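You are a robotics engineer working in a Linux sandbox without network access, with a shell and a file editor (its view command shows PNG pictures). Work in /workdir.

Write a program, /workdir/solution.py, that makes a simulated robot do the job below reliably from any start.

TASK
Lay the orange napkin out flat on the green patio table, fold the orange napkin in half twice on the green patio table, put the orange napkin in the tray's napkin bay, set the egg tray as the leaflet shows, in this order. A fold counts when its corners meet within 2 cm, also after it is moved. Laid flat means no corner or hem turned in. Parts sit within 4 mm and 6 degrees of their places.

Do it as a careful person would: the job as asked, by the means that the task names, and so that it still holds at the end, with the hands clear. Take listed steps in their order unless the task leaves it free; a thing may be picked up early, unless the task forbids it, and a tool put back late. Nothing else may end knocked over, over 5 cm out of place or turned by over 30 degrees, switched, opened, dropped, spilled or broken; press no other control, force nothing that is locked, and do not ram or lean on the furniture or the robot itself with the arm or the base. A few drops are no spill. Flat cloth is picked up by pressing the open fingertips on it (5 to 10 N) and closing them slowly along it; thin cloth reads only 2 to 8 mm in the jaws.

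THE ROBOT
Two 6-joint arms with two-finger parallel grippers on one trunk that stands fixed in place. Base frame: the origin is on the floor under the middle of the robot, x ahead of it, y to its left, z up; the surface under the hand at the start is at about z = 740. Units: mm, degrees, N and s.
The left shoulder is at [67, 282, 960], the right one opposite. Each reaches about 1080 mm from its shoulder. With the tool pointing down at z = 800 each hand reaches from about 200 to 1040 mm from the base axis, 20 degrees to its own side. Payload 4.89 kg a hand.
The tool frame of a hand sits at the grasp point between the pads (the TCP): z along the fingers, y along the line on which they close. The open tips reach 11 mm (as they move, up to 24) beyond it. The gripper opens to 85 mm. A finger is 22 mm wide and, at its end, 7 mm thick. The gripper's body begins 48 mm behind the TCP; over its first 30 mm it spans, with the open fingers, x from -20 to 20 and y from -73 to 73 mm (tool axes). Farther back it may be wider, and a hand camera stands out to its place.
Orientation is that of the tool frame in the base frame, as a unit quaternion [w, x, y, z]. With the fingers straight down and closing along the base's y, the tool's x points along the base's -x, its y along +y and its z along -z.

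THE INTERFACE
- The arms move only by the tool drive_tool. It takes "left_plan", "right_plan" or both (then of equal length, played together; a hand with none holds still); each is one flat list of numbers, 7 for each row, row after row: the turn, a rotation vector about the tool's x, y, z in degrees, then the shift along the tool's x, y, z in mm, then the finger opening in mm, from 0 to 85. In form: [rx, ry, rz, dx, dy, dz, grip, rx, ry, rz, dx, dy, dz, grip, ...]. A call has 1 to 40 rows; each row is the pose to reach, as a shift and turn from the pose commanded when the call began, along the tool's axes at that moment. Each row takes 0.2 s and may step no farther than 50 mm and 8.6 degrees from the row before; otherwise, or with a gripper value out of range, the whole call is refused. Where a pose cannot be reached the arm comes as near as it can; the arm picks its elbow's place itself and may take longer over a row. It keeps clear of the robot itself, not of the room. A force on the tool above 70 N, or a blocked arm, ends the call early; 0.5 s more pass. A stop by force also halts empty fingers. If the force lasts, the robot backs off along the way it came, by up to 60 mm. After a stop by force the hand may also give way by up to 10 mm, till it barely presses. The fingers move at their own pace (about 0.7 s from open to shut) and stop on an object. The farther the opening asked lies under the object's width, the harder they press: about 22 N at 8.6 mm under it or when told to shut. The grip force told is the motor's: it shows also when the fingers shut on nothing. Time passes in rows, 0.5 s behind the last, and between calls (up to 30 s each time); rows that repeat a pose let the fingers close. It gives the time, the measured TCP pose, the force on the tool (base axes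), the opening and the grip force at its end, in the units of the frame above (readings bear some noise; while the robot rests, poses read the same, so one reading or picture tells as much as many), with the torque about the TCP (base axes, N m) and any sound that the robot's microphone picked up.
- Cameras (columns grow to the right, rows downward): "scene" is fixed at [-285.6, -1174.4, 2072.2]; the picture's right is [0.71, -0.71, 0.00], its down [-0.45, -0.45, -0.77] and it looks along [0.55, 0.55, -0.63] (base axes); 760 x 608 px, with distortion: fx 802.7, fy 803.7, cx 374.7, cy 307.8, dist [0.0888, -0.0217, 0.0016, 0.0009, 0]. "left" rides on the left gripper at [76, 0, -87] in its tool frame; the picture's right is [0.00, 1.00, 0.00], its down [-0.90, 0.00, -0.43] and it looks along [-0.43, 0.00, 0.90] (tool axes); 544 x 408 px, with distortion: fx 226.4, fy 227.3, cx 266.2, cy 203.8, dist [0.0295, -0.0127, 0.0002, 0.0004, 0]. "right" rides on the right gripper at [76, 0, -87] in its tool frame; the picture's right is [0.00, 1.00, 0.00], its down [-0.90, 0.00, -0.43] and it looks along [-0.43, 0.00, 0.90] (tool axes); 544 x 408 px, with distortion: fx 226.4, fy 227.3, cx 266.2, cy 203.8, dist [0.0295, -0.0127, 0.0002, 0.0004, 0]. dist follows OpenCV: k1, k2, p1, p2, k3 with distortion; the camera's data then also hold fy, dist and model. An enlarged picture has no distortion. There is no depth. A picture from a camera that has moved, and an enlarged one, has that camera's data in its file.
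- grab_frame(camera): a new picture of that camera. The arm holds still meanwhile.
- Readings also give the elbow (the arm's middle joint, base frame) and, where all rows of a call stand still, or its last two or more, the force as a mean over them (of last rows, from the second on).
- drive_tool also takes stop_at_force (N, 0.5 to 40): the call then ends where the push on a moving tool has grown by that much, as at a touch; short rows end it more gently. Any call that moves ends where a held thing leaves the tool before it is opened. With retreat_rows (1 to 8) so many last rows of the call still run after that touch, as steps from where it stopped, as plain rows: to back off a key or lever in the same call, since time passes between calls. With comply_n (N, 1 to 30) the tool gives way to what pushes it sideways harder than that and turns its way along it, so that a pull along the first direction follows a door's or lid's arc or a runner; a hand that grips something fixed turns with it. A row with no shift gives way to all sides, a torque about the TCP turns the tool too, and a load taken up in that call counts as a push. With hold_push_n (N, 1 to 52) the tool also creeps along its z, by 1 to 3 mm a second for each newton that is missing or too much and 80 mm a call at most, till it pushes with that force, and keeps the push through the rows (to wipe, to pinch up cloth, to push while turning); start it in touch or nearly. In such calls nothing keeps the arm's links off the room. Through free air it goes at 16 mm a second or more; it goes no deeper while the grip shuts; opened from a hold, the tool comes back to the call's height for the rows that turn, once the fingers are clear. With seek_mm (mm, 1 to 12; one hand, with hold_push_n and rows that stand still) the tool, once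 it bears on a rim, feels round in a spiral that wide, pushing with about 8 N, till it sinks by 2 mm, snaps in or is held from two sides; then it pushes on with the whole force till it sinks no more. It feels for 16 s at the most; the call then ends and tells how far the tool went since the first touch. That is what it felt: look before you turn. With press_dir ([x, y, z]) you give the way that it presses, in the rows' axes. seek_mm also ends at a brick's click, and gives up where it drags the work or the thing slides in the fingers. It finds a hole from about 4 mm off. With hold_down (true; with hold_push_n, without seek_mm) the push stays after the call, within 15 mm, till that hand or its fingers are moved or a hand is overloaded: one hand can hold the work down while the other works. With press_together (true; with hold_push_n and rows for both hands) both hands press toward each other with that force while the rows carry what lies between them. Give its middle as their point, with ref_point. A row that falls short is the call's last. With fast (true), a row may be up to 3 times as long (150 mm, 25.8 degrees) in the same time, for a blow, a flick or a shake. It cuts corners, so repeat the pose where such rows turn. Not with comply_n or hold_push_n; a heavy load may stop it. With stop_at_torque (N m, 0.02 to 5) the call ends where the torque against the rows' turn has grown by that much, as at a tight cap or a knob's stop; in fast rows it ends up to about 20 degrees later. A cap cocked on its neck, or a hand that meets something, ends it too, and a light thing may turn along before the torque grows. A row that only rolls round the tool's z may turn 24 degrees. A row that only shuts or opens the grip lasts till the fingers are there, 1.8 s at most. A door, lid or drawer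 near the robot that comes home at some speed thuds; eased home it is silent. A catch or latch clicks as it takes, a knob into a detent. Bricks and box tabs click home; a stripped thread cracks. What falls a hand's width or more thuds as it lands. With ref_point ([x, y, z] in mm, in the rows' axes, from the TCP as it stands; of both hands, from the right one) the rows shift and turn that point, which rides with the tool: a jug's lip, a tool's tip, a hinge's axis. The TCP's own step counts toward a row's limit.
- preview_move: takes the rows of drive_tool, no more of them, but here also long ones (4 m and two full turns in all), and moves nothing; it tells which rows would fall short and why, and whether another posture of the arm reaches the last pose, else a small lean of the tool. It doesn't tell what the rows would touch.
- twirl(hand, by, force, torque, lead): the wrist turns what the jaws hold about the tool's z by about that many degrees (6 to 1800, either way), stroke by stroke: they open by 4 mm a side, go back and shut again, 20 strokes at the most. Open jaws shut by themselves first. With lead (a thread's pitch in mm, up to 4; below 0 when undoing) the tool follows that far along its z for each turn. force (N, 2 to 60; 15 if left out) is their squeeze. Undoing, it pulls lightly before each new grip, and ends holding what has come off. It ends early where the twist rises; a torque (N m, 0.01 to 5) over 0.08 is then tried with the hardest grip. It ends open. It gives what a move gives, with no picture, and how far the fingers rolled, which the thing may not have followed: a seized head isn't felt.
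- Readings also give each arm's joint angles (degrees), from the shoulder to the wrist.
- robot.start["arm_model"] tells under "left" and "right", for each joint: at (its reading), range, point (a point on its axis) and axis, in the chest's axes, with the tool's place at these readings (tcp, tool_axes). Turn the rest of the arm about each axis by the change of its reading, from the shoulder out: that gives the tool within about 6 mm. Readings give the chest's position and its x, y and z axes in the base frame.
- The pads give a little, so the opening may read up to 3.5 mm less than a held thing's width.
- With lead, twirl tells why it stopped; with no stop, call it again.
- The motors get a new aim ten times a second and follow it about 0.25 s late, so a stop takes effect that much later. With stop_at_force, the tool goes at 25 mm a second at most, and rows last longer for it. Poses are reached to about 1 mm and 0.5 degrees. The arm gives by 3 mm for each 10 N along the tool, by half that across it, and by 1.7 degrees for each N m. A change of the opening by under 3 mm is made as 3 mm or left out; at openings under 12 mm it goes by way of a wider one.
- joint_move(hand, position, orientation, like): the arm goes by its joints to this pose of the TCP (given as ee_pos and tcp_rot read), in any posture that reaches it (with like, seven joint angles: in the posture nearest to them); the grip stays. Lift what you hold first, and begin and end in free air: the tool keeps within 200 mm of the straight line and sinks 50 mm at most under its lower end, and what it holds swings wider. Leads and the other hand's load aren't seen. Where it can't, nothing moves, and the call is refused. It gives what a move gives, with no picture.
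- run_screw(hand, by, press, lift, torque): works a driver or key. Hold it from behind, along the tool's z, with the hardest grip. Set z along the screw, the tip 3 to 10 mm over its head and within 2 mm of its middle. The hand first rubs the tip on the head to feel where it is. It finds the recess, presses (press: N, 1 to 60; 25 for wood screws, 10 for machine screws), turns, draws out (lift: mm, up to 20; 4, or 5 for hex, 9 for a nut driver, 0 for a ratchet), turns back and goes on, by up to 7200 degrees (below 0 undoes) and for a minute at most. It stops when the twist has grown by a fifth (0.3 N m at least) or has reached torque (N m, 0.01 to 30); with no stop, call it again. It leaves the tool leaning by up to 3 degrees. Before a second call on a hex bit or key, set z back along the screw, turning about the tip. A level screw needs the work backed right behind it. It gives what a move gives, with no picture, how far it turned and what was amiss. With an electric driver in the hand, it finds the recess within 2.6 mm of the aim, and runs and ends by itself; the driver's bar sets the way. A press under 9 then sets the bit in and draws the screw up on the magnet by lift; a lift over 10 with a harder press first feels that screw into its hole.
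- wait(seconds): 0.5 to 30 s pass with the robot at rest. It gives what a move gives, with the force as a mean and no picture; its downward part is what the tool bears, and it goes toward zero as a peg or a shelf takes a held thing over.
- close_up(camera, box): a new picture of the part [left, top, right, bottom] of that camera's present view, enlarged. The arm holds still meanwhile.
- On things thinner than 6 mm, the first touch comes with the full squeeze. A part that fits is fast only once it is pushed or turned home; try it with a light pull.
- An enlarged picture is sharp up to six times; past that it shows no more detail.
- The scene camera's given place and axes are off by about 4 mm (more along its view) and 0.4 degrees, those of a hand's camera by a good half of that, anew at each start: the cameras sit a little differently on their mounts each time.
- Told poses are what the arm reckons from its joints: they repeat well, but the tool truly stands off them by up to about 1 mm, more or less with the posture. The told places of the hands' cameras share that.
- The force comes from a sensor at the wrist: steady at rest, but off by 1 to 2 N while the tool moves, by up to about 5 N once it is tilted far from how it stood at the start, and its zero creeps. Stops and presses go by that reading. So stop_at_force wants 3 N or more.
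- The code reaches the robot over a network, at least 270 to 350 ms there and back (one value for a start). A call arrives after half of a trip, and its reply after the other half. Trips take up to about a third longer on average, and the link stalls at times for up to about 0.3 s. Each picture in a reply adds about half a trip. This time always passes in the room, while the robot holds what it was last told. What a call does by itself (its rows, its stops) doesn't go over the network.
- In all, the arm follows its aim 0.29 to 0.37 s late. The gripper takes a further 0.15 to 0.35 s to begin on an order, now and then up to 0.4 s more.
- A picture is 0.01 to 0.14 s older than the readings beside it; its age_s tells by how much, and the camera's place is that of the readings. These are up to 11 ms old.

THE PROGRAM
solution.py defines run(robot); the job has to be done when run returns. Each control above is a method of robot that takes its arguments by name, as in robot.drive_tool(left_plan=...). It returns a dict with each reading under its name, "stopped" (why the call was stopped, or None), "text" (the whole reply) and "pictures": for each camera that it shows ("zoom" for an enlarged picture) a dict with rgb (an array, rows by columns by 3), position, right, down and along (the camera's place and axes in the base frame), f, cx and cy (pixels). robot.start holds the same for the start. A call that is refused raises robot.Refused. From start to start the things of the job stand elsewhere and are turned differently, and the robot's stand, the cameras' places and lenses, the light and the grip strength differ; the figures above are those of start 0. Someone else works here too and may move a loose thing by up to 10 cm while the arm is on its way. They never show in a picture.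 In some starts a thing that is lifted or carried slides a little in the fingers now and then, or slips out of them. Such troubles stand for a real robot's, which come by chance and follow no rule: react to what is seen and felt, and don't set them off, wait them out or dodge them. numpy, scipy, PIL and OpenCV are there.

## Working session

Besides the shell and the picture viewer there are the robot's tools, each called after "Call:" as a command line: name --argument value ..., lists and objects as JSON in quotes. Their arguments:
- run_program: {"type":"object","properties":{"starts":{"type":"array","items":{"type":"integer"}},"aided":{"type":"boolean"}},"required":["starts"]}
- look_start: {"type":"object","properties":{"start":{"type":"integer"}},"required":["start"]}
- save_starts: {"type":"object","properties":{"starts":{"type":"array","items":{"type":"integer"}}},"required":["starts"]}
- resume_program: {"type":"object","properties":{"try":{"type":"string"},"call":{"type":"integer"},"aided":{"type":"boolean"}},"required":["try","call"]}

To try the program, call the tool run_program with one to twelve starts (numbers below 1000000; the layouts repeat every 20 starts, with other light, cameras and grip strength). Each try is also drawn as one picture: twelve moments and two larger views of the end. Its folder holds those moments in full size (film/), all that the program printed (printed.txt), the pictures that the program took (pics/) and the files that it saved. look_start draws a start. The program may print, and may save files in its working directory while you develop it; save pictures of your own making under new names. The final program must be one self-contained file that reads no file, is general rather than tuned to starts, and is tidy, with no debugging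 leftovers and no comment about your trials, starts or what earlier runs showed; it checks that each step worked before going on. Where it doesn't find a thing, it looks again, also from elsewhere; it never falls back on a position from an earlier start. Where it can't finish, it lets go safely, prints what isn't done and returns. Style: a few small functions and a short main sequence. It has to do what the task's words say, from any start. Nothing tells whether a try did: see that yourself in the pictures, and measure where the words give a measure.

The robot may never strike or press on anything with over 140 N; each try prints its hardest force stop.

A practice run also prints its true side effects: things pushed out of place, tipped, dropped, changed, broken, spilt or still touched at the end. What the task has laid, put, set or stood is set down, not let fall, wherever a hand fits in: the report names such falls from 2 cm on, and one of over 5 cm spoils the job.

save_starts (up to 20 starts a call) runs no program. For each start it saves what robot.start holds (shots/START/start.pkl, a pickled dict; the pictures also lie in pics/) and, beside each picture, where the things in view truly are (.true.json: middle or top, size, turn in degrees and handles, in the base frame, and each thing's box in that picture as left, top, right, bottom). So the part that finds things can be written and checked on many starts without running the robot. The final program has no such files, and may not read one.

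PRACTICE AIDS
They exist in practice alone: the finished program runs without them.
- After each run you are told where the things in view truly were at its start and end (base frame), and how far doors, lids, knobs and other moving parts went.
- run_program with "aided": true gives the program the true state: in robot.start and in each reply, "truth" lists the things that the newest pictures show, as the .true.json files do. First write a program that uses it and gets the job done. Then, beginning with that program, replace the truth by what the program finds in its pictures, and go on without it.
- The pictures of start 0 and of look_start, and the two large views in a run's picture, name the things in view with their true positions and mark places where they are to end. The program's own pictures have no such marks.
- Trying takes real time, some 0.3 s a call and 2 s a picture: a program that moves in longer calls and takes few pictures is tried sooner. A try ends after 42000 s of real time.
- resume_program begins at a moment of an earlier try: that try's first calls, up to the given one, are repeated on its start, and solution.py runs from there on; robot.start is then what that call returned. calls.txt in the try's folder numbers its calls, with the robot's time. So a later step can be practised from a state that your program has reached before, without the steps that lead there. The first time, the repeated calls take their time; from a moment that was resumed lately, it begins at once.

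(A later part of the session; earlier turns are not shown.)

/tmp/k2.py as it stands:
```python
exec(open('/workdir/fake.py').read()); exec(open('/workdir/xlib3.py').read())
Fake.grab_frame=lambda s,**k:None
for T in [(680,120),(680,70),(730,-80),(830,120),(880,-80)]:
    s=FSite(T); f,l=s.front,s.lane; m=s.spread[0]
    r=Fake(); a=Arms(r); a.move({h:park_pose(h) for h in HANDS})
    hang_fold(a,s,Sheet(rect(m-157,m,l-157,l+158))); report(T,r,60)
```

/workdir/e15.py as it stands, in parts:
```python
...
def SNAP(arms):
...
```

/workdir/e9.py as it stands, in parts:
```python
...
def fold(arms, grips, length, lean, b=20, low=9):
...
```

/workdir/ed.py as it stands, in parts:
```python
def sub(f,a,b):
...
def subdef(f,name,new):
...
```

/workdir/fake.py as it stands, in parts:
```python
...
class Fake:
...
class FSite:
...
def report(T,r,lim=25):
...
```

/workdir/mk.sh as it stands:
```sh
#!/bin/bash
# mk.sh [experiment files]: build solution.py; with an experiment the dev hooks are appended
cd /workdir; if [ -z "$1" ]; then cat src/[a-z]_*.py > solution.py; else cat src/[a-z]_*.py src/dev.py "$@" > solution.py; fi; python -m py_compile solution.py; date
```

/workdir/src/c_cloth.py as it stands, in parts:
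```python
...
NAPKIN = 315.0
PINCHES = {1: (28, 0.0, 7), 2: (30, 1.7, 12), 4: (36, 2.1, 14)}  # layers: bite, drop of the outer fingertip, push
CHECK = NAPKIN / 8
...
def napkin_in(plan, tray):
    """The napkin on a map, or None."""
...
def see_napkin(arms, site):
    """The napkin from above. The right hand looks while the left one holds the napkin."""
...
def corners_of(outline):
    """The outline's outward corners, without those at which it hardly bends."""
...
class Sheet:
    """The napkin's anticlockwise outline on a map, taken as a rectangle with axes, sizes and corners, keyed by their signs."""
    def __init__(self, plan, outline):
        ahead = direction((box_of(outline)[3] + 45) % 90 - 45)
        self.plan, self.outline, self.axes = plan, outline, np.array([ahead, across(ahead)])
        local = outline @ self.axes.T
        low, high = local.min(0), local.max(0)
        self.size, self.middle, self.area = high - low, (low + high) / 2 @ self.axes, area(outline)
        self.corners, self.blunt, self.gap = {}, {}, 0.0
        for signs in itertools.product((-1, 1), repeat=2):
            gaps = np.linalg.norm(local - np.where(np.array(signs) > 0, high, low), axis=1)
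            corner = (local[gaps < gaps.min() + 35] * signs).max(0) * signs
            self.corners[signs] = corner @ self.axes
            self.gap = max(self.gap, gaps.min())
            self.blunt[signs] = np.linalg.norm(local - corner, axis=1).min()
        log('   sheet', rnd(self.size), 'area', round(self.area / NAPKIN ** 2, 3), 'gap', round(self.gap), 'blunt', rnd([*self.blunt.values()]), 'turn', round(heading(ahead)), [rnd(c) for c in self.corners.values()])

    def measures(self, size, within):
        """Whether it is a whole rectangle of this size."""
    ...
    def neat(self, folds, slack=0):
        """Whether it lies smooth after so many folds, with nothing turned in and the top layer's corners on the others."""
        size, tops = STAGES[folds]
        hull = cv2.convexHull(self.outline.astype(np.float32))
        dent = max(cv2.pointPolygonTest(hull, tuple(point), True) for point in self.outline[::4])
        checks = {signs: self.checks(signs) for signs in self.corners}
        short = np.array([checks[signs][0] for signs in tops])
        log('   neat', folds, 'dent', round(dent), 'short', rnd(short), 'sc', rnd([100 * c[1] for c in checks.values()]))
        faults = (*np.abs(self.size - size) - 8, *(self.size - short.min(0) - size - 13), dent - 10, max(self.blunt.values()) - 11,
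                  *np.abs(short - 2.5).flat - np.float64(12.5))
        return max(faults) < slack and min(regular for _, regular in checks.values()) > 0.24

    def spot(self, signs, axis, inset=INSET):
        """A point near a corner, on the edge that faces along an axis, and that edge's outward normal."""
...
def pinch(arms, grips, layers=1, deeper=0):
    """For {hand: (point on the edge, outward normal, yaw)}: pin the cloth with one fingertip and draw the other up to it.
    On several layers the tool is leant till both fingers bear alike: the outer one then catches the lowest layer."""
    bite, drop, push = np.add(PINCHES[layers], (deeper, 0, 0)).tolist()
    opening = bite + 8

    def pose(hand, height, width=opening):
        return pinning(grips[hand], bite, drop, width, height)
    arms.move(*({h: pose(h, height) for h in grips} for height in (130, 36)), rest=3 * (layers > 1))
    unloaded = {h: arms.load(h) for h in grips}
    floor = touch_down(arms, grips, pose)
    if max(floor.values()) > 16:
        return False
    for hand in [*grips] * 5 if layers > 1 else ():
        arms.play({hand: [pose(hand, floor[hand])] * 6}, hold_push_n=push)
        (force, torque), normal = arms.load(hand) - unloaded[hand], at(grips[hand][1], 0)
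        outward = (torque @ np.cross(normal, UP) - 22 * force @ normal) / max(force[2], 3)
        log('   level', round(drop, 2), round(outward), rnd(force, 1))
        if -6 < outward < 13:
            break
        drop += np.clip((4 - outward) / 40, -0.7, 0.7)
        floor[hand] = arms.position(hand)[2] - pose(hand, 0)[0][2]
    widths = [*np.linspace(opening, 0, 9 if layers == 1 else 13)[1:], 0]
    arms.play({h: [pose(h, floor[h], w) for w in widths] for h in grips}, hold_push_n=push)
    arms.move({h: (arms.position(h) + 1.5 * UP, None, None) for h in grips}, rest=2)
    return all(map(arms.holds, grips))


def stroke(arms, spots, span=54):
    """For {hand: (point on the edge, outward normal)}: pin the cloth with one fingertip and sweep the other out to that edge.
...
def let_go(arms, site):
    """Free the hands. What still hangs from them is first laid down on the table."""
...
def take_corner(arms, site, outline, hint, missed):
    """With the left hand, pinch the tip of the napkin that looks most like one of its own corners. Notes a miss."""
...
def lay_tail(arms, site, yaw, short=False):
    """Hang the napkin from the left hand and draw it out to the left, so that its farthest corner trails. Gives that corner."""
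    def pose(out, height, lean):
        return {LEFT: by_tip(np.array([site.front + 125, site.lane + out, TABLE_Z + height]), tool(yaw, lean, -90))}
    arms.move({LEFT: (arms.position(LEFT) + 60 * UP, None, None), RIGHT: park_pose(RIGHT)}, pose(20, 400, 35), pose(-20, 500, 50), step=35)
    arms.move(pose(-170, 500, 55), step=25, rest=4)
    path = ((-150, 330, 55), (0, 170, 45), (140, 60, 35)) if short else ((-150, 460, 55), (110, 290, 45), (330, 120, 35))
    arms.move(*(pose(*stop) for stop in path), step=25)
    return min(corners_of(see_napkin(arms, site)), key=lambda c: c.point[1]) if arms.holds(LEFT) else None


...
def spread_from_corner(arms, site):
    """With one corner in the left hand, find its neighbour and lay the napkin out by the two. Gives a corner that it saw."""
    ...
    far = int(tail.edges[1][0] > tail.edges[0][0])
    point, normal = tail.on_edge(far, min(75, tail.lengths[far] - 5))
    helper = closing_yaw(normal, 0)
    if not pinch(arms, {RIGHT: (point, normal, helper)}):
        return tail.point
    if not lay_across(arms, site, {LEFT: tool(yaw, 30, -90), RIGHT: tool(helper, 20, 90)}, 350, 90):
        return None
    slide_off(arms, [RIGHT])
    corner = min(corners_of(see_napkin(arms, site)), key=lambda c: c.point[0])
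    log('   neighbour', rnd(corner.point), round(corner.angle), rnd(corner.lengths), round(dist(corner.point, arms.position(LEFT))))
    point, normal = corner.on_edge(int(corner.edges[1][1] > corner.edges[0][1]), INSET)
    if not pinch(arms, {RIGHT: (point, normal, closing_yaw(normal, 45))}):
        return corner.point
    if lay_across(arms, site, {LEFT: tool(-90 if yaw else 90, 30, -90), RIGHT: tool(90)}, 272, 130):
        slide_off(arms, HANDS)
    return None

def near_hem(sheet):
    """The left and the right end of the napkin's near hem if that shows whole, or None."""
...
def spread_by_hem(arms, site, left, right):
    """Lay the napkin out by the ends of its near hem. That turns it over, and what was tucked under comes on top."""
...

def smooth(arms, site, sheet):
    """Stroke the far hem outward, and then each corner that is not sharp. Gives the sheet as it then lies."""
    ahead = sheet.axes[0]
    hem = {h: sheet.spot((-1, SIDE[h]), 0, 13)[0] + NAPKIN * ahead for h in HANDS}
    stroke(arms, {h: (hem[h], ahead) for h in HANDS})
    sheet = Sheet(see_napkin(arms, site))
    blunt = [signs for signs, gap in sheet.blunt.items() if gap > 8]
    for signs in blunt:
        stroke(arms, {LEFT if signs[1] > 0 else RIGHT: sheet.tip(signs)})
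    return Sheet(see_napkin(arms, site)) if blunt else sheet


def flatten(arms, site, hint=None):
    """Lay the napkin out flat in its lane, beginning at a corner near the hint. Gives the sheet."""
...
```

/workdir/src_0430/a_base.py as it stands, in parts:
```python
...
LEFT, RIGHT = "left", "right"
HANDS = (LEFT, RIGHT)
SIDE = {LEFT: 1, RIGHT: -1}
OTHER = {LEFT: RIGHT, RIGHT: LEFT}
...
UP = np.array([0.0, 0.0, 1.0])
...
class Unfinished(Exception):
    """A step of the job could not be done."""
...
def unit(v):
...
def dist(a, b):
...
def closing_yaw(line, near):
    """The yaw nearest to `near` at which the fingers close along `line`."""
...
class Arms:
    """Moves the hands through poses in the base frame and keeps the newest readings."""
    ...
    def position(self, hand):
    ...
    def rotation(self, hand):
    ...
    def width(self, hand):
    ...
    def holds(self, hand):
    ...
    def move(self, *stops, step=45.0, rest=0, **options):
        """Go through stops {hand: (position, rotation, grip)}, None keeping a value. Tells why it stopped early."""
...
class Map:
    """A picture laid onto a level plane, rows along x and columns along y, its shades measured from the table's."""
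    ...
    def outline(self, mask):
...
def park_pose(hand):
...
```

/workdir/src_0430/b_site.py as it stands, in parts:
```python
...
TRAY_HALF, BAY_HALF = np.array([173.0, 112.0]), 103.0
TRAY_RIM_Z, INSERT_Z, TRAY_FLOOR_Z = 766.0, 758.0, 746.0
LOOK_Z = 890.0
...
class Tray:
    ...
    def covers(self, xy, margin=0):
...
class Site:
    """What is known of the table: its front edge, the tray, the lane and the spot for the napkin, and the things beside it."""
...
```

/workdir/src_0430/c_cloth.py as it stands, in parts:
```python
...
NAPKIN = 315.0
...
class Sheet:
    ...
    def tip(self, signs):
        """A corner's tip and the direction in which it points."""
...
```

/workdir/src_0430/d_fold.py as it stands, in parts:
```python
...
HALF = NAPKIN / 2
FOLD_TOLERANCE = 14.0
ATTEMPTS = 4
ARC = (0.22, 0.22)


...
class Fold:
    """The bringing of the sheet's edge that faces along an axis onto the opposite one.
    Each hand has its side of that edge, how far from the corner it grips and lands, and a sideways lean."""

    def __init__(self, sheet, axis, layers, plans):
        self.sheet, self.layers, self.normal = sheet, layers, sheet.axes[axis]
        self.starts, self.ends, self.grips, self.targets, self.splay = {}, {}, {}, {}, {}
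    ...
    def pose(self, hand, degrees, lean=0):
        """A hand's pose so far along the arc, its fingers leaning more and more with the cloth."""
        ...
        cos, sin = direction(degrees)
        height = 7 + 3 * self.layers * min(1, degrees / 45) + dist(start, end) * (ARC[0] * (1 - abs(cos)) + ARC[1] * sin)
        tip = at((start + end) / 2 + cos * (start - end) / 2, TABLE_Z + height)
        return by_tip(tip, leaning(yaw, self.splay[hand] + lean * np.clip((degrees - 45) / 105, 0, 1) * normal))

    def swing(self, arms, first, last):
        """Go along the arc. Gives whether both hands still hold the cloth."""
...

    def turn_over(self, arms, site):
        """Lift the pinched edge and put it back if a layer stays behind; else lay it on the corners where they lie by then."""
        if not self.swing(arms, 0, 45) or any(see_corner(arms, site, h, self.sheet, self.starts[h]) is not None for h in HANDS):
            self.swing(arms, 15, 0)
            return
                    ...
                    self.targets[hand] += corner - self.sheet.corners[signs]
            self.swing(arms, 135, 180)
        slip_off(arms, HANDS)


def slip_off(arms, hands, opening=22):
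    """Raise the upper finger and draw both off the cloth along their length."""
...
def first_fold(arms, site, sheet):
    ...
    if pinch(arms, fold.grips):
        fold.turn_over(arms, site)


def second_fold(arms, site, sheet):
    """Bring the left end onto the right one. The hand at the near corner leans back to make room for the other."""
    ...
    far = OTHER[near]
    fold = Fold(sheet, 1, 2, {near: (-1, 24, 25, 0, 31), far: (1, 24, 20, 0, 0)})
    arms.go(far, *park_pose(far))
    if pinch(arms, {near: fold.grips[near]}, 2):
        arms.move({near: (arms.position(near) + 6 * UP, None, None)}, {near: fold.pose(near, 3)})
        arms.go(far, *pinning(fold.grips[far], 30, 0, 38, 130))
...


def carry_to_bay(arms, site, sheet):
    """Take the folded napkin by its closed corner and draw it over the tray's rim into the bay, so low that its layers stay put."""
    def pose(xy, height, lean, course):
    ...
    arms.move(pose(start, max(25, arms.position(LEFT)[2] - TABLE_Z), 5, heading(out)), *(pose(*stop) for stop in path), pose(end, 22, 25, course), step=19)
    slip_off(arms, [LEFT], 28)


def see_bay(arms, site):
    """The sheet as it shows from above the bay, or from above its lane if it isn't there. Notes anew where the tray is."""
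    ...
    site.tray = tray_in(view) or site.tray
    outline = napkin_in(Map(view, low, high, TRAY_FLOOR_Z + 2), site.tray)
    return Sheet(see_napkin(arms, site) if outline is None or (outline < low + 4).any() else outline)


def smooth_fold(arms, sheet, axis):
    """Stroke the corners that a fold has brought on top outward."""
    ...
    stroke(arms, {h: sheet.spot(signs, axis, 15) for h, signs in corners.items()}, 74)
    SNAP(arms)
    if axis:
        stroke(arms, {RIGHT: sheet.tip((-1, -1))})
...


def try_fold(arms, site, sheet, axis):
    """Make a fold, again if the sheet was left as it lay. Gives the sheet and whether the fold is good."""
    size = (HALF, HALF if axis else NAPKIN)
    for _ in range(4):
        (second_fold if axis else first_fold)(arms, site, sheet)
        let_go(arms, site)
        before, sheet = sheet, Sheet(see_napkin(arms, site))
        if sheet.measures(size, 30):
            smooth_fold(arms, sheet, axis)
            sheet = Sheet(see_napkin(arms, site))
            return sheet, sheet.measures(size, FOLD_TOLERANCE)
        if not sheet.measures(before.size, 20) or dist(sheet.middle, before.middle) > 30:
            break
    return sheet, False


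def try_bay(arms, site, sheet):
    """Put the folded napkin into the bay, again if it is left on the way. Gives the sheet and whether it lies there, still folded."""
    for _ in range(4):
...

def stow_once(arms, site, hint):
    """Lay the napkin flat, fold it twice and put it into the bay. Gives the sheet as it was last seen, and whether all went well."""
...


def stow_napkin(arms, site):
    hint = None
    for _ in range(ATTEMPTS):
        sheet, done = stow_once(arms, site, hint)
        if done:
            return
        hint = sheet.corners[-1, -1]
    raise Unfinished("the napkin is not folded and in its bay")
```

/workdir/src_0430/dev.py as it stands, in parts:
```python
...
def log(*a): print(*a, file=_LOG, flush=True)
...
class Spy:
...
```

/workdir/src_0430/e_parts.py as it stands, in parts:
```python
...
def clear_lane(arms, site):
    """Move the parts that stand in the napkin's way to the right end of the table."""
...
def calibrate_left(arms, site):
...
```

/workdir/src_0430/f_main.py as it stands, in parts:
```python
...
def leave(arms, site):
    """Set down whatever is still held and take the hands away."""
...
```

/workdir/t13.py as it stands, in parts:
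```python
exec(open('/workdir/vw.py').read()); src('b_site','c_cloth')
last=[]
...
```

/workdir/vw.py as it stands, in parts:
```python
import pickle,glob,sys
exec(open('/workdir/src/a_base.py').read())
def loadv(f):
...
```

```bash
cd /workdir && cat > p2.py <<'E'
from ed import *
sub('C','''        self.corners, self.blunt, self.gap = {}, {}, 0.0
''','''        hull = cv2.convexHull(outline.astype(np.float32))
        self.dent, self.dent_at = max((cv2.pointPolygonTest(hull, tuple(point), True), tuple(point)) for point in outline[::4])
        self.corners, self.blunt, self.gap = {}, {}, 0.0
''')
sub('C','''        hull = cv2.convexHull(self.outline.astype(np.float32))
        dent = max(cv2.pointPolygonTest(hull, tuple(point), True) for point in self.outline[::4])
        checks =''','''        checks =''')
sub('C','''round(dent), 'short\'''','''round(self.dent), 'short\'''')
sub('C','''        faults = (*np.abs(self.size - size) - 8, *(self.size - short.min(0) - size - 13), dent - 10, max(self.blunt.values()) - 11,
                  *np.abs(short - 2.5).flat - np.float64(12.5))
        return max(faults) < slack and''','''        faults = (np.abs(self.size - size).max() - 8, (self.size - short.min(0) - size).max() - 13,
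                  self.dent - 10, max(self.blunt.values()) - 11, short.max() - 15, -short.min() - 10)
        return max(faults) < slack and''')
sub('C','min(corners_of(see_napkin(arms, site)), key=lambda c: c.point[1])','min(corners_of(see_napkin(arms, site).outline), key=lambda c: c.point[1])')
sub('C','min(corners_of(see_napkin(arms, site)), key=lambda c: c.point[0])','min(corners_of(see_napkin(arms, site).outline), key=lambda c: c.point[0])')
sub('C','''arms.move({LEFT: (arms.position(LEFT) + 60 * UP, None, None), RIGHT: park_pose(RIGHT)}, pose(20, 400, 35)''','''lift = 250 if site.tray.covers(arms.position(LEFT)[:2]) and arms.position(LEFT)[2] < LOOK_Z else 60
    arms.move({LEFT: (arms.position(LEFT) + lift * UP, None, None), RIGHT: park_pose(RIGHT)}, pose(20, 400, 35)''')
subdef('C','smooth','''def smooth(arms, site, sheet):
    """Stroke the far hem outward, and then each corner that is not sharp and a hem that curls. Gives the sheet as it then lies."""
    ahead = sheet.axes[0]
    stroke(arms, {h: (sheet.spot((-1, SIDE[h]), 0, 13)[0] + NAPKIN * ahead, ahead) for h in HANDS})
    sheet = see_napkin(arms, site)
    spots = [sheet.tip(signs) for signs, gap in sheet.blunt.items() if gap > 8]
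    if sheet.dent > 7:
        outward = max((*sheet.axes, *-sheet.axes), key=lambda axis: axis @ (sheet.dent_at - sheet.middle))
        spots.append((sheet.dent_at + (sheet.dent + 3) * outward, outward))
    for point, normal in spots:
        stroke(arms, {LEFT if point[1] > site.lane else RIGHT: (point, normal)}, 60)
    return see_napkin(arms, site) if spots else sheet
''')
subdef('C','flatten','''def unfold(arms, site, sheet):
    """Pinch up the top layer alone near its corner and spread the napkin from there. Gives a corner that it saw."""
    point, out = sheet.tip((-1, -1))
    inside = 12 + np.clip(sheet.checks((-1, -1))[0].max(), 0, 15)
    return spread_from_corner(arms, site) if pinch(arms, {LEFT: (point - inside * out, out, closing_yaw(out, 0))}) else None


def flatten(arms, site, hint=None):
    """Lay the napkin out flat in its lane, beginning at a corner near the hint. Gives the sheet."""
    missed, turned, smoothed = [], 0, 0
    for _ in range(24):
        let_go(arms, site)
        sheet = see_napkin(arms, site)
        if sheet.measures((NAPKIN - 10, NAPKIN), 28) and dist(sheet.middle, site.spread) < 32:
            sheet, smoothed = smooth(arms, site, sheet), smoothed + 1
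            if sheet.neat(0, smoothed // 2):
                return sheet
        hem = near_hem(sheet)
        turned = turned + 1 if hem and turned < 3 else 0
        if turned:
            spread_by_hem(arms, site, *hem)
        elif take_corner(arms, site, sheet.outline, hint, missed):
            hint = spread_from_corner(arms, site)
            if arms.holds(LEFT) or arms.grip[LEFT]:
                missed.clear()
    raise Unfinished("the napkin does not lie flat")
''')
sub('C','2: (30, 1.7, 12)','2: (29, 1.7, 12)')
# folds
sub('D','''FOLD_TOLERANCE = 14.0
ATTEMPTS = 4
ARC = (0.22, 0.22)
''','''ATTEMPTS = 5
''')
sub('D','''    Each hand has its side of that edge, how far from the corner it grips and lands, and a sideways lean."""''','''    Each hand has its side of that edge, how far from the corner it grips and lands, a yaw and a sideways lean."""''')
sub('D','''        height = 7 + 3 * self.layers * min(1, degrees / 45) + dist(start, end) * (ARC[0] * (1 - abs(cos)) + ARC[1] * sin)
''','''        height = 7 + (6 + 4.5 * self.layers) * degrees / 180 + 0.22 * dist(start, end) * (1 - abs(cos) + sin)
''')
sub('D','''    def swing(self, arms, first, last):''','''    def follow(self, lead):
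        """Let the other hand land where it keeps its distance from this one, so that no layer is pulled out of a grip."""
        other = OTHER[lead]
        span = dist(self.grips[lead][0], self.grips[other][0]) - 1
        self.targets[other] = self.targets[lead] + span * unit(self.targets[other] - self.targets[lead])

    def swing(self, arms, first, last):''')
sub('D','''    def turn_over(self, arms, site):''','''    def turn_over(self, arms, site, lead=None):''')
sub('D','''        if not self.swing(arms, 0, 45) or any(''','''        if lead:
            self.follow(lead)
        if not self.swing(arms, 0, 45) or any(''')
sub('D','''            self.swing(arms, 135, 180)
        slip_off(arms, HANDS)
''','''            if lead:
                self.follow(lead)
            self.swing(arms, 135, 180)
        slip_off(arms, HANDS, 40, 0)
''')
subdef('D','slip_off','''def slip_off(arms, hands, opening, rise):
    """Open the leaning hands, shifted toward the upper finger by the rise, and draw them off the cloth along their length."""
    def path(hand):
        closing, along = arms.rotation(hand).apply([[0, 1, 0], [0, 0, 1]])
        opened = arms.position(hand) + rise * np.sign(closing[2]) * closing
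        return [opened] * 2 + [opened - 30 * along + height * UP for height in (-5, 35, 85)]
    paths = {h: path(h) for h in hands}
    arms.move({h: (paths[h][0], None, opening) for h in hands}, rest=3)
    arms.move(*({h: (paths[h][k], None, None) for h in hands} for k in range(1, 5)), step=20)
''')
sub('D','slip_off(arms, [LEFT], 28)','slip_off(arms, [LEFT], 28, 7)')
sub('D','near: (-1, 24, 25, 0, 31)','near: (-1, 24, 21, 0, 31)')
sub('D','''    if pinch(arms, {near: fold.grips[near]}, 2):
''','''    if pinch(arms, {near: fold.grips[near]}, 2) and arms.width(near) < WEDGED:
''')
sub('D','''ATTEMPTS = 5
''','''ATTEMPTS = 5
WEDGED = 7.0  # jaws this far apart have cloth lying across them, and the lower layer loose
''')
sub('D','''            fold.turn_over(arms, site)


def carry''','''            fold.turn_over(arms, site, near)


def carry''')
sub('D','''    outline = napkin_in(Map(view, low, high, TRAY_FLOOR_Z + 2), site.tray)
    return Sheet(see_napkin(arms, site) if outline is None or (outline < low + 4).any() else outline)
''','''    sheet = napkin_in(Map(view, low, high, TRAY_FLOOR_Z + 2), site.tray)
    return sheet if sheet and (sheet.outline > low + 4).all() else see_napkin(arms, site)
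''')
sub('D','''    SNAP(arms)
''','')
subdef('D','try_fold','''def try_fold(arms, site, sheet, axis):
    """Make a fold, again if the sheet was left as it lay. Gives the sheet as it then lies."""
    size = sheet.size
    for _ in range(5):
        (second_fold if axis else first_fold)(arms, site, sheet)
        let_go(arms, site)
        sheet = see_napkin(arms, site)
        if sheet.measures((HALF, HALF if axis else NAPKIN), 30):
            smooth_fold(arms, sheet, axis)
            return see_napkin(arms, site)
        if not sheet.measures(size, 30):
            break
        stroke(arms, {LEFT: sheet.spot((-1, 1), 1)} if axis else {h: sheet.spot((1, SIDE[h]), 0, 13) for h in HANDS})
        sheet = see_napkin(arms, site)
        if not sheet.neat(axis, 6):
            break
    return sheet
''')
subdef('D','try_bay','''def in_bay(site, sheet):
    return np.abs((sheet.outline - site.tray.bay) @ site.tray.axes.T).max() < BAY_HALF + 3


def try_bay(arms, site, sheet):
    """Put the folded napkin into the bay, again if it is left on the way. Gives the sheet as it then lies."""
    for _ in range(4):
        carry_to_bay(arms, site, sheet)
        let_go(arms, site)
        sheet = see_bay(arms, site)
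        if in_bay(site, sheet) or not sheet.measures((HALF, HALF), 16):
            break
    return sheet
''')
subdef('D','stow_once','')
subdef('D','stow_napkin','''def stow_napkin(arms, site):
    """Lay the napkin flat, fold it twice and put it into the bay. Where a step turns out badly, unfold it and begin anew."""
    hint = None
    for attempt in range(ATTEMPTS):
        sheet = try_fold(arms, site, flatten(arms, site, hint), 0)
        if sheet.neat(1, attempt):
            sheet = try_fold(arms, site, sheet, 1)
        if sheet.neat(2, attempt):
            sheet = try_bay(arms, site, sheet)
        if sheet.neat(2, attempt + 1.5) and in_bay(site, sheet):
            return
        hint = unfold(arms, site, sheet) if attempt < ATTEMPTS - 1 and sheet.area < 0.6 * NAPKIN ** 2 else None
    raise Unfinished("the napkin is not folded and in its bay")
''')
E
PYTHONPATH=. python p2.py && grep -n "see_napkin\|napkin_in\|Sheet(" src/*.py | grep -v "^src/[cd]_" ; cat ed.py; sed -n '/^def try_fold/,$p' src/d_fold.py | head -30; cat src/e_parts.py
```

```text
def sub(f,a,b):
    f='/workdir/src/'+{'A':'a_base','B':'b_site','C':'c_cloth','D':'d_fold','P':'e_parts','M':'f_main'}.get(f,f)+'.py'
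    s=open(f).read(); assert s.count(a)==1,(f,a,s.count(a)); open(f,'w').write(s.replace(a,b))
def subdef(f,name,new):
    import re
    f='/workdir/src/'+{'A':'a_base','B':'b_site','C':'c_cloth','D':'d_fold','P':'e_parts','M':'f_main'}.get(f,f)+'.py'
    s=open(f).read(); m=re.search(r'^(def|class) '+name+r'\b.*?(?=\n\n\n|\n?\Z)',s,re.S|re.M); assert m,name
    open(f,'w').write(s[:m.start()]+new.strip('\n')+s[m.end():] if new.strip() else s[:m.start()]+s[m.end():].lstrip('\n'))
def try_fold(arms, site, sheet, axis):
    """Make a fold, again if the sheet was left as it lay. Gives the sheet as it then lies."""
    size = sheet.size
    for _ in range(5):
        (second_fold if axis else first_fold)(arms, site, sheet)
        let_go(arms, site)
        sheet = see_napkin(arms, site)
        if sheet.measures((HALF, HALF if axis else NAPKIN), 30):
            smooth_fold(arms, sheet, axis)
            return see_napkin(arms, site)
        if not sheet.measures(size, 30):
            break
        stroke(arms, {LEFT: sheet.spot((-1, 1), 1)} if axis else {h: sheet.spot((1, SIDE[h]), 0, 13) for h in HANDS})
        sheet = see_napkin(arms, site)
        if not sheet.neat(axis, 6):
            break
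    return sheet


def in_bay(site, sheet):
    return np.abs((sheet.outline - site.tray.bay) @ site.tray.axes.T).max() < BAY_HALF + 3


def try_bay(arms, site, sheet):
    """Put the folded napkin into the bay, again if it is left on the way. Gives the sheet as it then lies."""
    for _ in range(4):
        carry_to_bay(arms, site, sheet)
        let_go(arms, site)
        sheet = see_bay(arms, site)
        if in_bay(site, sheet) or not sheet.measures((HALF, HALF), 16):


# ---------------------------------------------------------------- the parts

class Kind:
    """A round part: its profile, the height at which it is gripped, how far the tips go past that, and how it lies."""

    def __init__(self, colour, profile, grip, past, width, lying):
        self.colour, self.grip, self.past, self.width, self.lying = colour, grip, past, width, lying
        self.height = profile[-1][0]
        self.points = np.array([at(radius * direction(turn), z - grip) for z, radius in profile for turn in range(0, 360, 9)])

    def tilted(self, lean):
        """Its surface points, from the gripping point, when its top leans by a level vector in degrees."""
        return Rotation.from_rotvec(at(across(lean), 0), degrees=True).apply(self.points)

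    def rise(self, tilt):
        """How high its gripping point is when it rests so tilted."""
        return -self.tilted((tilt, 0))[:, 2].min()

    def body(self, xy, floor, tilt=0.0, toward=0.0):
        return self.tilted(tilt * direction(toward)) + at(xy, floor + self.rise(tilt))


EGG = [(28 * (1 - c), 21.2 * s * (1 + 0.15 * c) * (1 + 0.065 * c * c)) for c, s in map(direction, range(0, 181, 10))]
POT = [(0, 15), (35, 15), (46, 12), (52, 7), (54, 2)]
KINDS = {
    "cup": Kind("blue", [(0, 19), (37, 23), (44, 23)], 39, 10, 46, 84),
    "egg": Kind("pale", EGG, 24, 6, 43, 103),
    "honey": Kind("ochre", [(0, 22), (44, 22)], 32, 12, 44, 90),
    "lid": Kind("ochre", [(0, 17), (7, 23), (11, 23), (32, 7)], 26, 7, 15, None),
    "salt": Kind("pale", POT, 32, 12, 30, 90),
    "pepper": Kind("dark", [(z, 0.9 * radius) for z, radius in POT], 32, 12, 30, 90),
}
YAWS = range(-90, 91, 15)
HOLES = {"left": (-72, 69, 20), "right": (-72, -69, 20), "middle": (-78, 0, 23), "front left": (-134, 40, 16), "front right": (-134, -40, 16)}
LEAFLET = [  # part, hole, height of its foot over the tray's floor, yaw of the hand
    ("cup", "left", 0, 0), ("cup", "right", 0, 0), ("egg", "left", 34, 0), ("egg", "right", 34, 0),
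    ("honey", "middle", 0, 90), ("lid", "middle", 37, 90), ("salt", "front left", 0, 0), ("pepper", "front right", 0, 0),
]


def identify(view, thing):
    """Find a thing again in a close view and tell its kind and pose. Gives whether it showed well and in the middle."""
    (z, least, test), floor = COLOURS[thing.colour], thing.floor
    plan = Map(view, thing.xy - 70, thing.xy + 70, z, 0.7)
    outlines = [o for o in plan.pieces(morph(morph(test(plan), cv2.MORPH_OPEN, 7), cv2.MORPH_CLOSE, 7), least) if box_of(o)[2] < 85]
    thing.kind = None
    if not outlines:
        return False
    outline = min(outlines, key=lambda o: dist(o.mean(0), thing.xy) - area(o) ** 0.5 / 2)
    blob, (middle, _, _, turn) = plan.filled(outline), box_of(outline)
    thing.xy, off = middle, dist(middle, thing.xy)
    if off > 16:
        return False

    def shadow(points):
        return cv2.convexHull(onto(view, points, z).astype(np.float32))[:, 0].astype(float)
    guesses, hollow = [], np.percentile(plan.light[np.linalg.norm(plan.xy - middle, axis=2) < 14], 30) < -0.75
    for name, kind in KINDS.items():
        poses = [(0, 0)] + [(kind.lying, turn + 90 * k) for k in range(4 if kind.lying else 0)]
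        for tilt, toward in poses if kind.colour == thing.colour and not (hollow and name == "lid") else ():
            xy = 2 * middle - box_of(shadow(kind.body(middle, floor, tilt, toward)))[0]
            mask = plan.filled(shadow(kind.body(xy, floor, tilt, toward)))
            guesses.append(((mask & blob).sum() / (mask | blob).sum() + 0.05 * (tilt == 0), name, tilt, (*xy, floor, toward)))
    best = 0.75
    for overlap, name, tilt, start in sorted(guesses, reverse=True)[:3]:
        values, share = fit(view, lambda v: KINDS[name].body(v[:2], v[2], tilt, v[3]), start, (4, 2, 1.2))
        score = overlap + share - abs(values[2] - floor) / 100
        log('   guess', name, tilt, rnd(values, 1), round(overlap, 2), round(share, 2), round(score, 2))
        if score > best:
            best, thing.kind, thing.tilt, thing.xy, thing.toward = score, name, tilt, values[:2], values[3]
    return thing.kind is not None


def best_grasp(site, hand, thing, xy, yaws=YAWS):
    """The yaw and forward lean of the hand that reach a point and leave the fingers most room."""
    def merit(grasp):
        yaw, lean = grasp
        room = min(site.room(xy + out * direction(yaw + 90), thing) for out in (-48, -34, 34, 48))
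        return min(room, 30) - abs(yaw) / 30 - lean / 2 + 5 * min(0, spare_reach(hand, at(xy, 830), tool(yaw, lean, yaw)) - 15)
    return max(itertools.product(yaws, (0, 14, 26)), key=merit)


def look_yaw(site, hand, xy, wanted):
    """A yaw near the wanted one at which a hand that looks down at a point is in reach and short of the leaflet."""
    def cost(yaw):
        tcp = at(xy + 76 * direction(yaw), LOOK_Z)
        return abs(yaw - wanted) / 15 + max(0, tcp[0] - site.front - 435) + max(0, 15 - spare_reach(hand, tcp))
    return min(range(-135, 136, 15), key=cost)


def examine(arms, site, hand, thing, yaw=None):
    """Look at a thing from above, following it if it isn't quite there. Gives its place if it is a part."""
    for _ in range(3):
        before, thing.floor = thing.xy, INSERT_Z - 6 if site.tray.covers(thing.xy) else TABLE_Z
        view = look_down(arms, hand, before, look_yaw(site, hand, before, best_grasp(site, hand, thing, before)[0]) if yaw is None else yaw)
        if identify(view, thing):
            return thing.xy
        if dist(before, thing.xy) < 8:
            break
    return None


def hand_for(xy):
    return LEFT if xy[1] > -200 and spare_reach(LEFT, at(xy, 830)) > 80 else RIGHT


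def find_part(arms, site, name):
    """A loose part of this kind, just measured by the hand that is to take it."""
    for looker, shift in ((None, None), (RIGHT, (0, 0)), (LEFT, (0, 0)), (RIGHT, (70, -150)), (LEFT, (70, 150)), (RIGHT, (-60, 130))):
        if looker:
            site.survey(arms, looker, shift)
        loose = [t for t in site.things if t.colour == KINDS[name].colour and not t.placed and t.kind in (name, None)]
        for thing in sorted(loose, key=lambda t: (t.kind is None, t.likeness.get(name, 0) < 0, -t.xy[1])):
            hand = hand_for(thing.xy)
            if examine(arms, site, hand, thing) is None:
                site.things.remove(thing)
                break
            if thing.kind == name:
                return hand, thing
    raise Unfinished(f"the {name} is not to be seen")


def hold_pose(kind, point, yaw, lean=0.0, back=0.0, grip=None):
    rotation = tool(yaw, lean, yaw)
    return by_tip(point + (kind.past - back) * rotation.apply(UP), rotation, grip, kind.width)


def withdraw(arms, hand, opening):
    """Open the fingers, draw them back along their length and rise."""
    arms.go(hand, grip=opening)
    clear = arms.position(hand) - 45 * arms.rotation(hand).apply(UP)
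    arms.move({hand: (clear, None, None)}, {hand: (at(clear, LOOK_Z), None, None)}, step=30)


def gripped(arms, hand, kind):
    return abs(arms.width(hand) - kind.width + 1.5) < 4.5


def pick(arms, hand, thing, yaw, lean=0.0):
    kind = KINDS[thing.kind]
    point, opening = at(thing.xy, thing.floor + kind.rise(thing.tilt)), kind.width + 18
    above = hold_pose(kind, point, yaw, lean, 45, opening)
    arms.move({hand: (at(above[0], max(above[0][2], LOOK_Z - 15)), above[1], opening)}, {hand: above}, step=30)
    arms.move(*({hand: hold_pose(kind, point, yaw, lean, back)} for back in (40, 0)), step=5, stop_at_force=5)
    blocked = arms.position(hand)[2] > hold_pose(kind, point, yaw, lean)[0][2] + 8
    if not blocked:
        arms.go(hand, grip=max(kind.width - 10, 0))
    if blocked or not gripped(arms, hand, kind):
        withdraw(arms, hand, opening)
        return False
    return True


def carry(arms, site, hand, thing, point, yaw, lean=0.0):
    """Take the held part over whatever is in the way to just above a point. Gives whether it is still held."""
    kind, start = KINDS[thing.kind], arms.position(hand)
    end, rotation, _ = hold_pose(kind, point + 18 * UP, yaw, lean)
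    way, blend = np.linspace(start, end, int(dist(start, end) / 27) + 2), Arms.blend(arms.rotation(hand), rotation)[0]
    heights = maximum_filter1d([site.highest(xy, thing) + kind.grip + 30 for xy in way], 3, mode="nearest")
    heights[-2:] = np.maximum(heights[-2:], end[2])
    stops = [(at(xy, z), blend(share), None) for xy, z, share in zip(way, heights, np.linspace(0, 1, len(way)))]
    arms.move(*({hand: stop} for stop in stops + [(end, None, None)]), step=28)
    return gripped(arms, hand, kind)


def lower(arms, hand, kind, point, yaw, lean=0.0, beyond=1.0):
    """Lower the held part till it touches or is there. Gives how far above the point it stopped."""
    end, rotation, _ = hold_pose(kind, point, yaw, lean)
    arms.move(*({hand: (at(end, z), rotation, None)} for z in (arms.position(hand)[2] - 1, end[2] - beyond)), step=1.7, stop_at_force=3)
    return arms.position(hand)[2] - end[2]


def put_down(arms, site, hand, thing, spot, tilt, yaw, lean):
    """Set the held part on a spot of the table."""
    kind = KINDS[thing.kind]
    point = at(spot, TABLE_Z + kind.rise(tilt))
    if carry(arms, site, hand, thing, point, yaw, lean):
        lower(arms, hand, kind, point, yaw, lean, 1 if thing.floor == TABLE_Z else 8)
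        thing.xy = spot
    withdraw(arms, hand, kind.width + 16)


def shift_part(arms, site, hand, thing, spot):
    """Move a part to a spot of the table. One that lies is laid with its top to the left."""
    yaw, lean = best_grasp(site, hand, thing, thing.xy, [(thing.toward + 90) % 180 - 90] if thing.tilt else YAWS)
    if thing.tilt:
        end_yaw = wrapped(90 + yaw - thing.toward)
    else:
        end_yaw = yaw if lean else best_grasp(site, hand, thing, spot)[0]
    if pick(arms, hand, thing, yaw, lean):
        put_down(arms, site, hand, thing, spot, thing.tilt, end_yaw, lean)


def stand_up(arms, site, thing):
    """Stand up a part that lies with its top to the left."""
    if pick(arms, LEFT, thing, wrapped(thing.toward + 180), 31):
        put_down(arms, site, LEFT, thing, thing.xy, 0, 90, 31 - thing.tilt)


def clear_lane(arms, site):
    """Move the parts that stand in the napkin's way to the right end of the table."""
    def aside(xy):
        return site.lane - 570 < xy[1] < site.lane - 315 and spare_reach(RIGHT, at(xy, 830)) > 30
    strangers, calibrated = [], False
    for _ in range(14):
        site.survey(arms, RIGHT)
        close = [t for t in site.things if -290 < t.xy[1] - site.lane < 200 and all(dist(t.xy, xy) > 25 for xy in strangers)]
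        if not calibrated and site.things:
            mark = min(site.things, key=lambda t: dist(t.xy, arm_base(RIGHT)) + 500 * (t.colour != "blue"))
            calibrated = calibrate(arms, RIGHT, lambda yaw: examine(arms, site, RIGHT, mark, yaw))
        if not close:
            return
        for thing in sorted(close, key=lambda t: t.xy[1]):
            noted = thing.xy
            if examine(arms, site, RIGHT, thing) is None:
                strangers.append(noted)
                break
            shift_part(arms, site, RIGHT, thing, site.free_spot(thing, thing.xy, 62, aside))
    raise Unfinished("there is no room for the napkin")


def handy_spot(site, thing):
    """A roomy spot in the middle of the table, which both hands reach."""
    def between(xy):
        return hand_for(xy) == LEFT and spare_reach(RIGHT, at(xy, 830)) > 30
    return site.free_spot(thing, np.array([site.front + 130, site.lane - 50]), 110 if thing.tilt else 80, between)


def fetch(arms, site, name):
    """Find a part and make it ready for the left hand: in its reach and, unless it is an egg, upright."""
    for _ in range(8):
        hand, thing = find_part(arms, site, name)
        awkward = thing.tilt and (abs(wrapped(thing.toward - 90)) > 30 or site.room(thing.xy, thing) < 90)
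        if hand == RIGHT or awkward or site.tray.covers(thing.xy):
            shift_part(arms, site, hand, thing, handy_spot(site, thing))
        elif thing.tilt and name != "egg":
            stand_up(arms, site, thing)
        else:
            return thing
    raise Unfinished(f"the {name} could not be picked up")


def see_hole(arms, site, hole, yaw):
    """The exact place of an empty hole, by the edges of its mouth and of its floor, or None."""
    *offset, radius = HOLES[hole]
    xy, score = site.tray.spot(offset), 0
    view = look_down(arms, LEFT, xy, yaw)
    for z in (INSERT_Z, TRAY_FLOOR_Z):
        plan = Map(view, xy - 40, xy + 40, z, 0.2)
        image = np.dstack([plan.red, plan.blue, 0.4 * plan.light])
        for turn in range(0, 360, 5):
            inner, outer = (np.round(140 + r * direction(turn) / 0.2).astype(int) for r in (radius - 0.5, radius + 0.5))
            step = image[inner[0]:, inner[1]:][:121, :121] - image[outer[0]:, outer[1]:][:121, :121]
            score = score + np.minimum(np.linalg.norm(step, axis=2), 0.15)
    found = plan.xy[140:261, 140:261].reshape(-1, 2)[cv2.GaussianBlur(score, (0, 0), 1).argmax()]
    log('   hole', hole, rnd(found, 1), rnd(found - site.tray.middle, 1), round(score.max() / np.median(score), 1))
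    if score.max() < 2.6 * np.median(score):
        return None
    site.tray = Tray(found, heading(site.tray.axes[0]), offset)
    return found


def calibrate_left(arms, site):
    for _ in range(3):
        if calibrate(arms, LEFT, lambda yaw: see_hole(arms, site, "middle", yaw)):
            return
        site.tray = find_tray(arms)[0]
    raise Unfinished("the tray's holes are not to be seen")


def see_placed(arms, name, xy, foot, yaw):
    """The exact place of a part that should stand upright at this place and height, or None."""
    view = look_down(arms, LEFT, xy, yaw)
    values, share = fit(view, lambda v: KINDS[name].body(v[:2], v[2]), (*xy, foot), (4, 2, 1.2))
    log('   placed', name, rnd(values, 1), rnd(values - [*xy, foot], 1), share)
    coloured = COLOURS[KINDS[name].colour][2](Map(view, xy - 8, xy + 8, foot + 35)).mean() > 0.3
    return values[:2] if coloured and share > 0.35 and dist(values, xy) < 4 and abs(values[2] - foot) < 21 else None


def see_lean(arms, egg):
    """Measure from two sides how an egg leans in its cup. Gives whether it is there."""
    kind, mount = KINDS["egg"], arms.mount[LEFT]
    point, lean = at(egg.xy, egg.floor + kind.grip), egg.tilt * direction(egg.toward)
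    for yaw in (90, 0):
        rotation, side = tool(yaw, 20, yaw), direction(yaw + 90)
        arms.go(LEFT, point - rotation.apply(mount["position"] + 210 * mount["along"]), rotation, OPEN)
        view = arms.picture(LEFT, box_points(egg.xy - 55, egg.xy + 55, point[2]))
        values, share = fit(view, lambda v: kind.tilted(lean + v[3] * side) + v[:3], (*point, 0), (5, 3, 1.5, 1.2))
        log('   lean', yaw, rnd(values - [*point, 0], 1), share)
        if share < 0.45 or dist(values, point) > 12:
            return False
        lean = lean + values[3] * side
    egg.tilt, egg.toward = np.linalg.norm(lean), heading(lean)
    return True


def straighten(arms, egg):
    """Turn an egg in its cup, grip by grip, till it stands straight. Gives whether it does."""
    kind = KINDS["egg"]
    for _ in range(6):
        if not see_lean(arms, egg):
            return False
        if egg.tilt < 3.5:
            return True
        yaw = (egg.toward + 90) % 180 - 90
        half = min(egg.tilt / 2, 26) * round(direction(yaw) @ direction(egg.toward))
        if pick(arms, LEFT, egg, yaw, -half):
            point = at(egg.xy, egg.floor + kind.grip)
            arms.move(*({LEFT: hold_pose(kind, point + 10 * UP, yaw, lean)} for lean in (-half, half)), step=10)
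            lower(arms, LEFT, kind, point, yaw, half, 2)
            withdraw(arms, LEFT, kind.width + 12)
            egg.tilt -= 2 * abs(half)
    return False


def seat(arms, kind, point, yaw, lean):
    """Lower the held part home; where it meets a rim, lift it and try a little aside. Gives whether it went in."""
    for shift in [(0, 0)] + [1.3 * direction(turn) for turn in (0, 180, 120, 300, 240, 60)]:
        arms.go(LEFT, *hold_pose(kind, point + at(shift, 16), yaw, lean))
        short = lower(arms, LEFT, kind, point + at(shift, 0), yaw, lean)
        log('   lower', round(short, 1), rnd(arms.position(LEFT)[:2] - point[:2], 1))
        if short < 5:
            return True
    return False


def set_part(arms, site, name, hole, rise, yaw, under):
    """Set one part into its hole, or onto the part that is in that hole. Gives the part."""
    kind, foot = KINDS[name], TRAY_FLOOR_Z + rise
    for _ in range(6):
        thing = fetch(arms, site, name)
        xy = see_placed(arms, under.kind, site.tray.spot(HOLES[hole][:2]), TRAY_FLOOR_Z, yaw) if under else see_hole(arms, site, hole, yaw)
        if xy is None:
            site.tray = find_tray(arms)[0]
            continue
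        grasp, lean = ((thing.toward, -38), 26) if thing.tilt else (best_grasp(site, LEFT, thing, thing.xy)[:1], 0)
        point = at(xy, foot + kind.grip)
        if not pick(arms, LEFT, thing, *grasp):
            continue
        if not (carry(arms, site, LEFT, thing, point, yaw, lean) and seat(arms, kind, point, yaw, lean)):
            put_down(arms, site, LEFT, thing, handy_spot(site, thing), thing.tilt, grasp[0], -38 if thing.tilt else 0)
            continue
        withdraw(arms, LEFT, kind.width + 12)
        thing.xy, thing.floor, thing.tilt, thing.toward = xy, foot, max(thing.tilt - 64, 0), yaw
        if straighten(arms, thing) if name == "egg" else see_placed(arms, name, xy, foot, yaw) is not None:
            thing.placed, thing.top = True, foot + kind.height
            return thing
    raise Unfinished(f"the {name} is not in its place")


def set_tray(arms, site):
    site.survey(arms, RIGHT)
    holes = {}
    for name, hole, rise, yaw in LEAFLET:
        holes[hole] = set_part(arms, site, name, hole, rise, yaw, holes.get(hole))
```

```bash
cd /workdir && cat > e16.py <<'E'
def run(robot):
    robot=Spy(robot); arms=Arms(robot)
    site=Site(arms); calibrate_left(arms,site); clear_lane(arms,site)
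    robot.limit=4700
    try: stow_napkin(arms,site); print('done')
    except Unfinished as e: log('UNFINISHED',e); print(e)
    robot.limit=1e9; leave(arms,site)
E
./mk.sh e16.py && python undef.py; cat k2.py | head -40
```

```text
undefined set()
unused ['true_T'] []
exec(open('/workdir/fake.py').read())
def see_corner(*a): return None
for T in [(680,120),(680,70),(730,-80),(730,70),(780,20),(830,120),(830,70),(880,-80)]:
    s=FSite(T); f,l=s.front,s.lane; m=s.spread[0]
    r=Fake(); a=Arms(r); a.move({h:park_pose(h) for h in HANDS})
    def see_napkin(arms,site):
        low, high = np.array([site.front - 25, site.lane - 260]), np.array([site.front + 450, site.lane + 220]); busy=arms.holds(LEFT)
        pose=look_pose(arms,RIGHT if busy else LEFT,at((low + high) / 2 - [40 * busy, 70 * busy], TABLE_Z),520)
        arms.move({RIGHT:pose}) if busy else arms.bring(LEFT,pose)
    flat=rect(m-157,m+158,l-157,l+158)
    sh=Sheet(flat); see=see_napkin
    def see_napkin(a,s): see(a,s); return flat
    see(a,s); smooth(a,s,sh)
    for signs in sh.corners: stroke(a,{LEFT if signs[1]>0 else RIGHT: sh.tip(signs)})
    see(a,s); h=Sheet(rect(m-157,m,l-157,l+158)); smooth_fold(a,h,0); see(a,s); q=Sheet(rect(m-157,m,l-157,l)); smooth_fold(a,q,1); see(a,s)
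    carry_to_bay(a,s,q); let_go(a,s)
    lay_across(a,s,{LEFT: tool(0, 30, -90), RIGHT: tool(90, 20, 90)},350,90) if a.move({h:(np.array([f+120,l+175*SIDE[h],800]),None,0) for h in HANDS}) is None else 0
    report(T,r)
    r=Fake(); a=Arms(r); a.move({h:park_pose(h) for h in HANDS}); second_fold(a,s,h); let_go(a,s); first_fold(a,s,sh); let_go(a,s)
    for yaw in (0,-125):
        a.move({h:(np.array([f+120,l+175*SIDE[h],800]),None,0) for h in HANDS}); lay_across(a,s,{LEFT: tool(yaw, 30, -90), RIGHT: tool(45, 20, 90)},365,90); lay_across(a,s,{LEFT: tool(-90 if yaw else 90, 30, -90), RIGHT: tool(90)}, 272, 130)
    b=s.tray.bay; stroke(a,{LEFT:Sheet(rect(b[0]-80,b[0]+80,b[1]-80,b[1]+80)).tip((-1,-1))})
    report(T,r,40)
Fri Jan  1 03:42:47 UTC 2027
```

```bash
cd /workdir && cat fake.py | head -50; cat > k3.py <<'E'
exec(open('/workdir/fake.py').read())
exec(open('/workdir/vw.py').read().replace("exec(open('/workdir/src/a_base.py').read())",""))
def see_corner(*a): return None
def sh(run,n):
    v=loadv(f'runs/{run}/v{n:03d}.pkl'); return napkin_in(Map(v,(200,-500),(1100,600)),s.tray)
s=FSite((830,70)); r=Fake(); a=Arms(r); a.move({h:park_pose(h) for h in HANDS})
seq=[sh('031_start9',n) for n in (139,139,145,164,177,177,177,215,215,215,215,215,215)]
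def see_napkin(a,s): return seq.pop(0)
x=smooth(a,s,see_napkin(a,s)); print(x.neat(0))
x=try_fold(a,s,x,0); print(x.neat(1))
x=try_fold(a,s,x,1); print(x.neat(2),len(seq))
try: print(unfold(a,s,x))
except Exception as e: import traceback; traceback.print_exc()
report((830,70),r)
E
python k3.py
```

```text
"""kinematic fake robot: IK error and arm clearance along what the program commands"""
exec(open('/workdir/kin.py').read())
def log(*a): pass
def rnd(v,n=0): return np.round(np.array(v,float),n).tolist()
def SNAP(a): pass
for n in ('b_site','c_cloth','d_fold','e_parts'): exec(open(f'/workdir/src/{n}.py').read())
ST=pickle.load(open('/workdir/shots/0/start.pkl','rb'))
class Fake:
    def __init__(s):
        s.start=dict(ST); s.r=dict(ST); s.q={h:None for h in HANDS}; s.worst={}
        s.pose={h:(np.array(ST[h+'_ee_pos']),Rotation.from_quat(np.roll(ST[h+'_tcp_rot'],-1))) for h in HANDS}
        for h in HANDS: s.q[h]=ik(h,*s.pose[h])[0]
    def drive_tool(s,**k):
        f=sys._getframe(1)
        while f.f_code.co_name in ('play','move','go','bring'): f=f.f_back
        name=f.f_code.co_name+('/'+f.f_back.f_code.co_name if f.f_code.co_name in("pinch","slip_off","touch_down") else ''); base=dict(s.pose); plans={h:np.reshape(k[h+'_plan'],(-1,7)) for h in HANDS if h+'_plan' in k}
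        for h,p in plans.items():
            d=np.diff(np.vstack([np.zeros(7),p]),axis=0); assert np.linalg.norm(d[:,3:6],axis=1).max()<50,name
            rs=[Rotation.identity()]+[Rotation.from_rotvec(r,degrees=True) for r in p[:,:3]]; assert max((a.inv()*b).magnitude() for a,b in zip(rs,rs[1:]))<math.radians(8.6),name
        for i in range(len(next(iter(plans.values())))):
            w=s.worst.setdefault(name,[0,999,0,None]); stop=False
            for h,p in plans.items():
                pos,rot=base[h][0]+base[h][1].apply(p[i,3:6]),base[h][1]*Rotation.from_rotvec(p[i,:3],degrees=True)
                if 'stop_at_force' in k and pos[2]<764.5: pos[2]=764.5
                s.pose[h]=(pos,rot); q,e=ik(h,pos,rot,s.q[h]); sp=spare_reach(h,pos,rot); q=s.q[h] if e>20 else q; e=max(-sp+8,sp-650,e if 10<sp<640 else 0); w[2]=max(w[2],np.abs(q-s.q[h]).max()); s.q[h]=q
                if e>w[0]: w[0]=e; w[3]=(h[0],rnd(pos),rnd(q))
                s.r[h+'_ee_pos']=pos; s.r[h+'_tcp_rot']=np.roll(rot.as_quat(),1); s.r[h+"_width"]=max(p[i,6],2.0*("stroke" not in name))
            w[1]=min(w[1],clearance(s.q[LEFT],s.q[RIGHT])[0])
        s.r['stopped']=None; return dict(s.r)
class FSite:
    def __init__(s,T): s.front,s.lane=T[0]-355,T[1]+10; s.spread=np.array([.88*s.front+246,s.lane]); s.tray=Tray(np.array(T)+[-142,338],0,(0,0))
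def poly(*p):
    p=np.array(p,float); return np.vstack([np.linspace(a,b,100,endpoint=False) for a,b in zip(p,np.roll(p,-1,0))])
def rect(x0,x1,y0,y1): return poly((x0,y0),(x1,y0),(x1,y1),(x0,y1))
def report(T,r,lim=25):
    print(T,*[f"\n    {k}: err {v[0]:.0f} {v[3] if v[0]>1.5 else ''} clear {v[1]:.0f} dq {v[2]:.0f}" for k,v in r.worst.items() if v[0]>1.5 or v[1]<lim or v[2]>22])
False
False
False 4
None
(830, 70) 
    touch_down/pinch: err 0  clear -62 dq 1 
    pinch/unfold: err 0  clear -84 dq 7 
    lay_tail: err 0  clear -26 dq 6
```

```bash
cd /workdir && cat > p3.py <<'E'
from ed import *
sub('C','''    arms.move(*({h: pose(h, height) for h in grips} for height in (130, 36)), rest=3 * (layers > 1))
''','''    idle = {h: park_pose(h) for h in HANDS if not arms.holds(h)}
    arms.move(*({**idle, **{h: pose(h, height) for h in grips}} for height in (130, 36)), rest=3 * (layers > 1))
''')
E
PYTHONPATH=. python p3.py && python k3.py && ./mk.sh e16.py && python undef.py
```

```text
False
False
False 4
None
(830, 70)
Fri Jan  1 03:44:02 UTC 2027
undefined set()
unused ['true_T'] []
```

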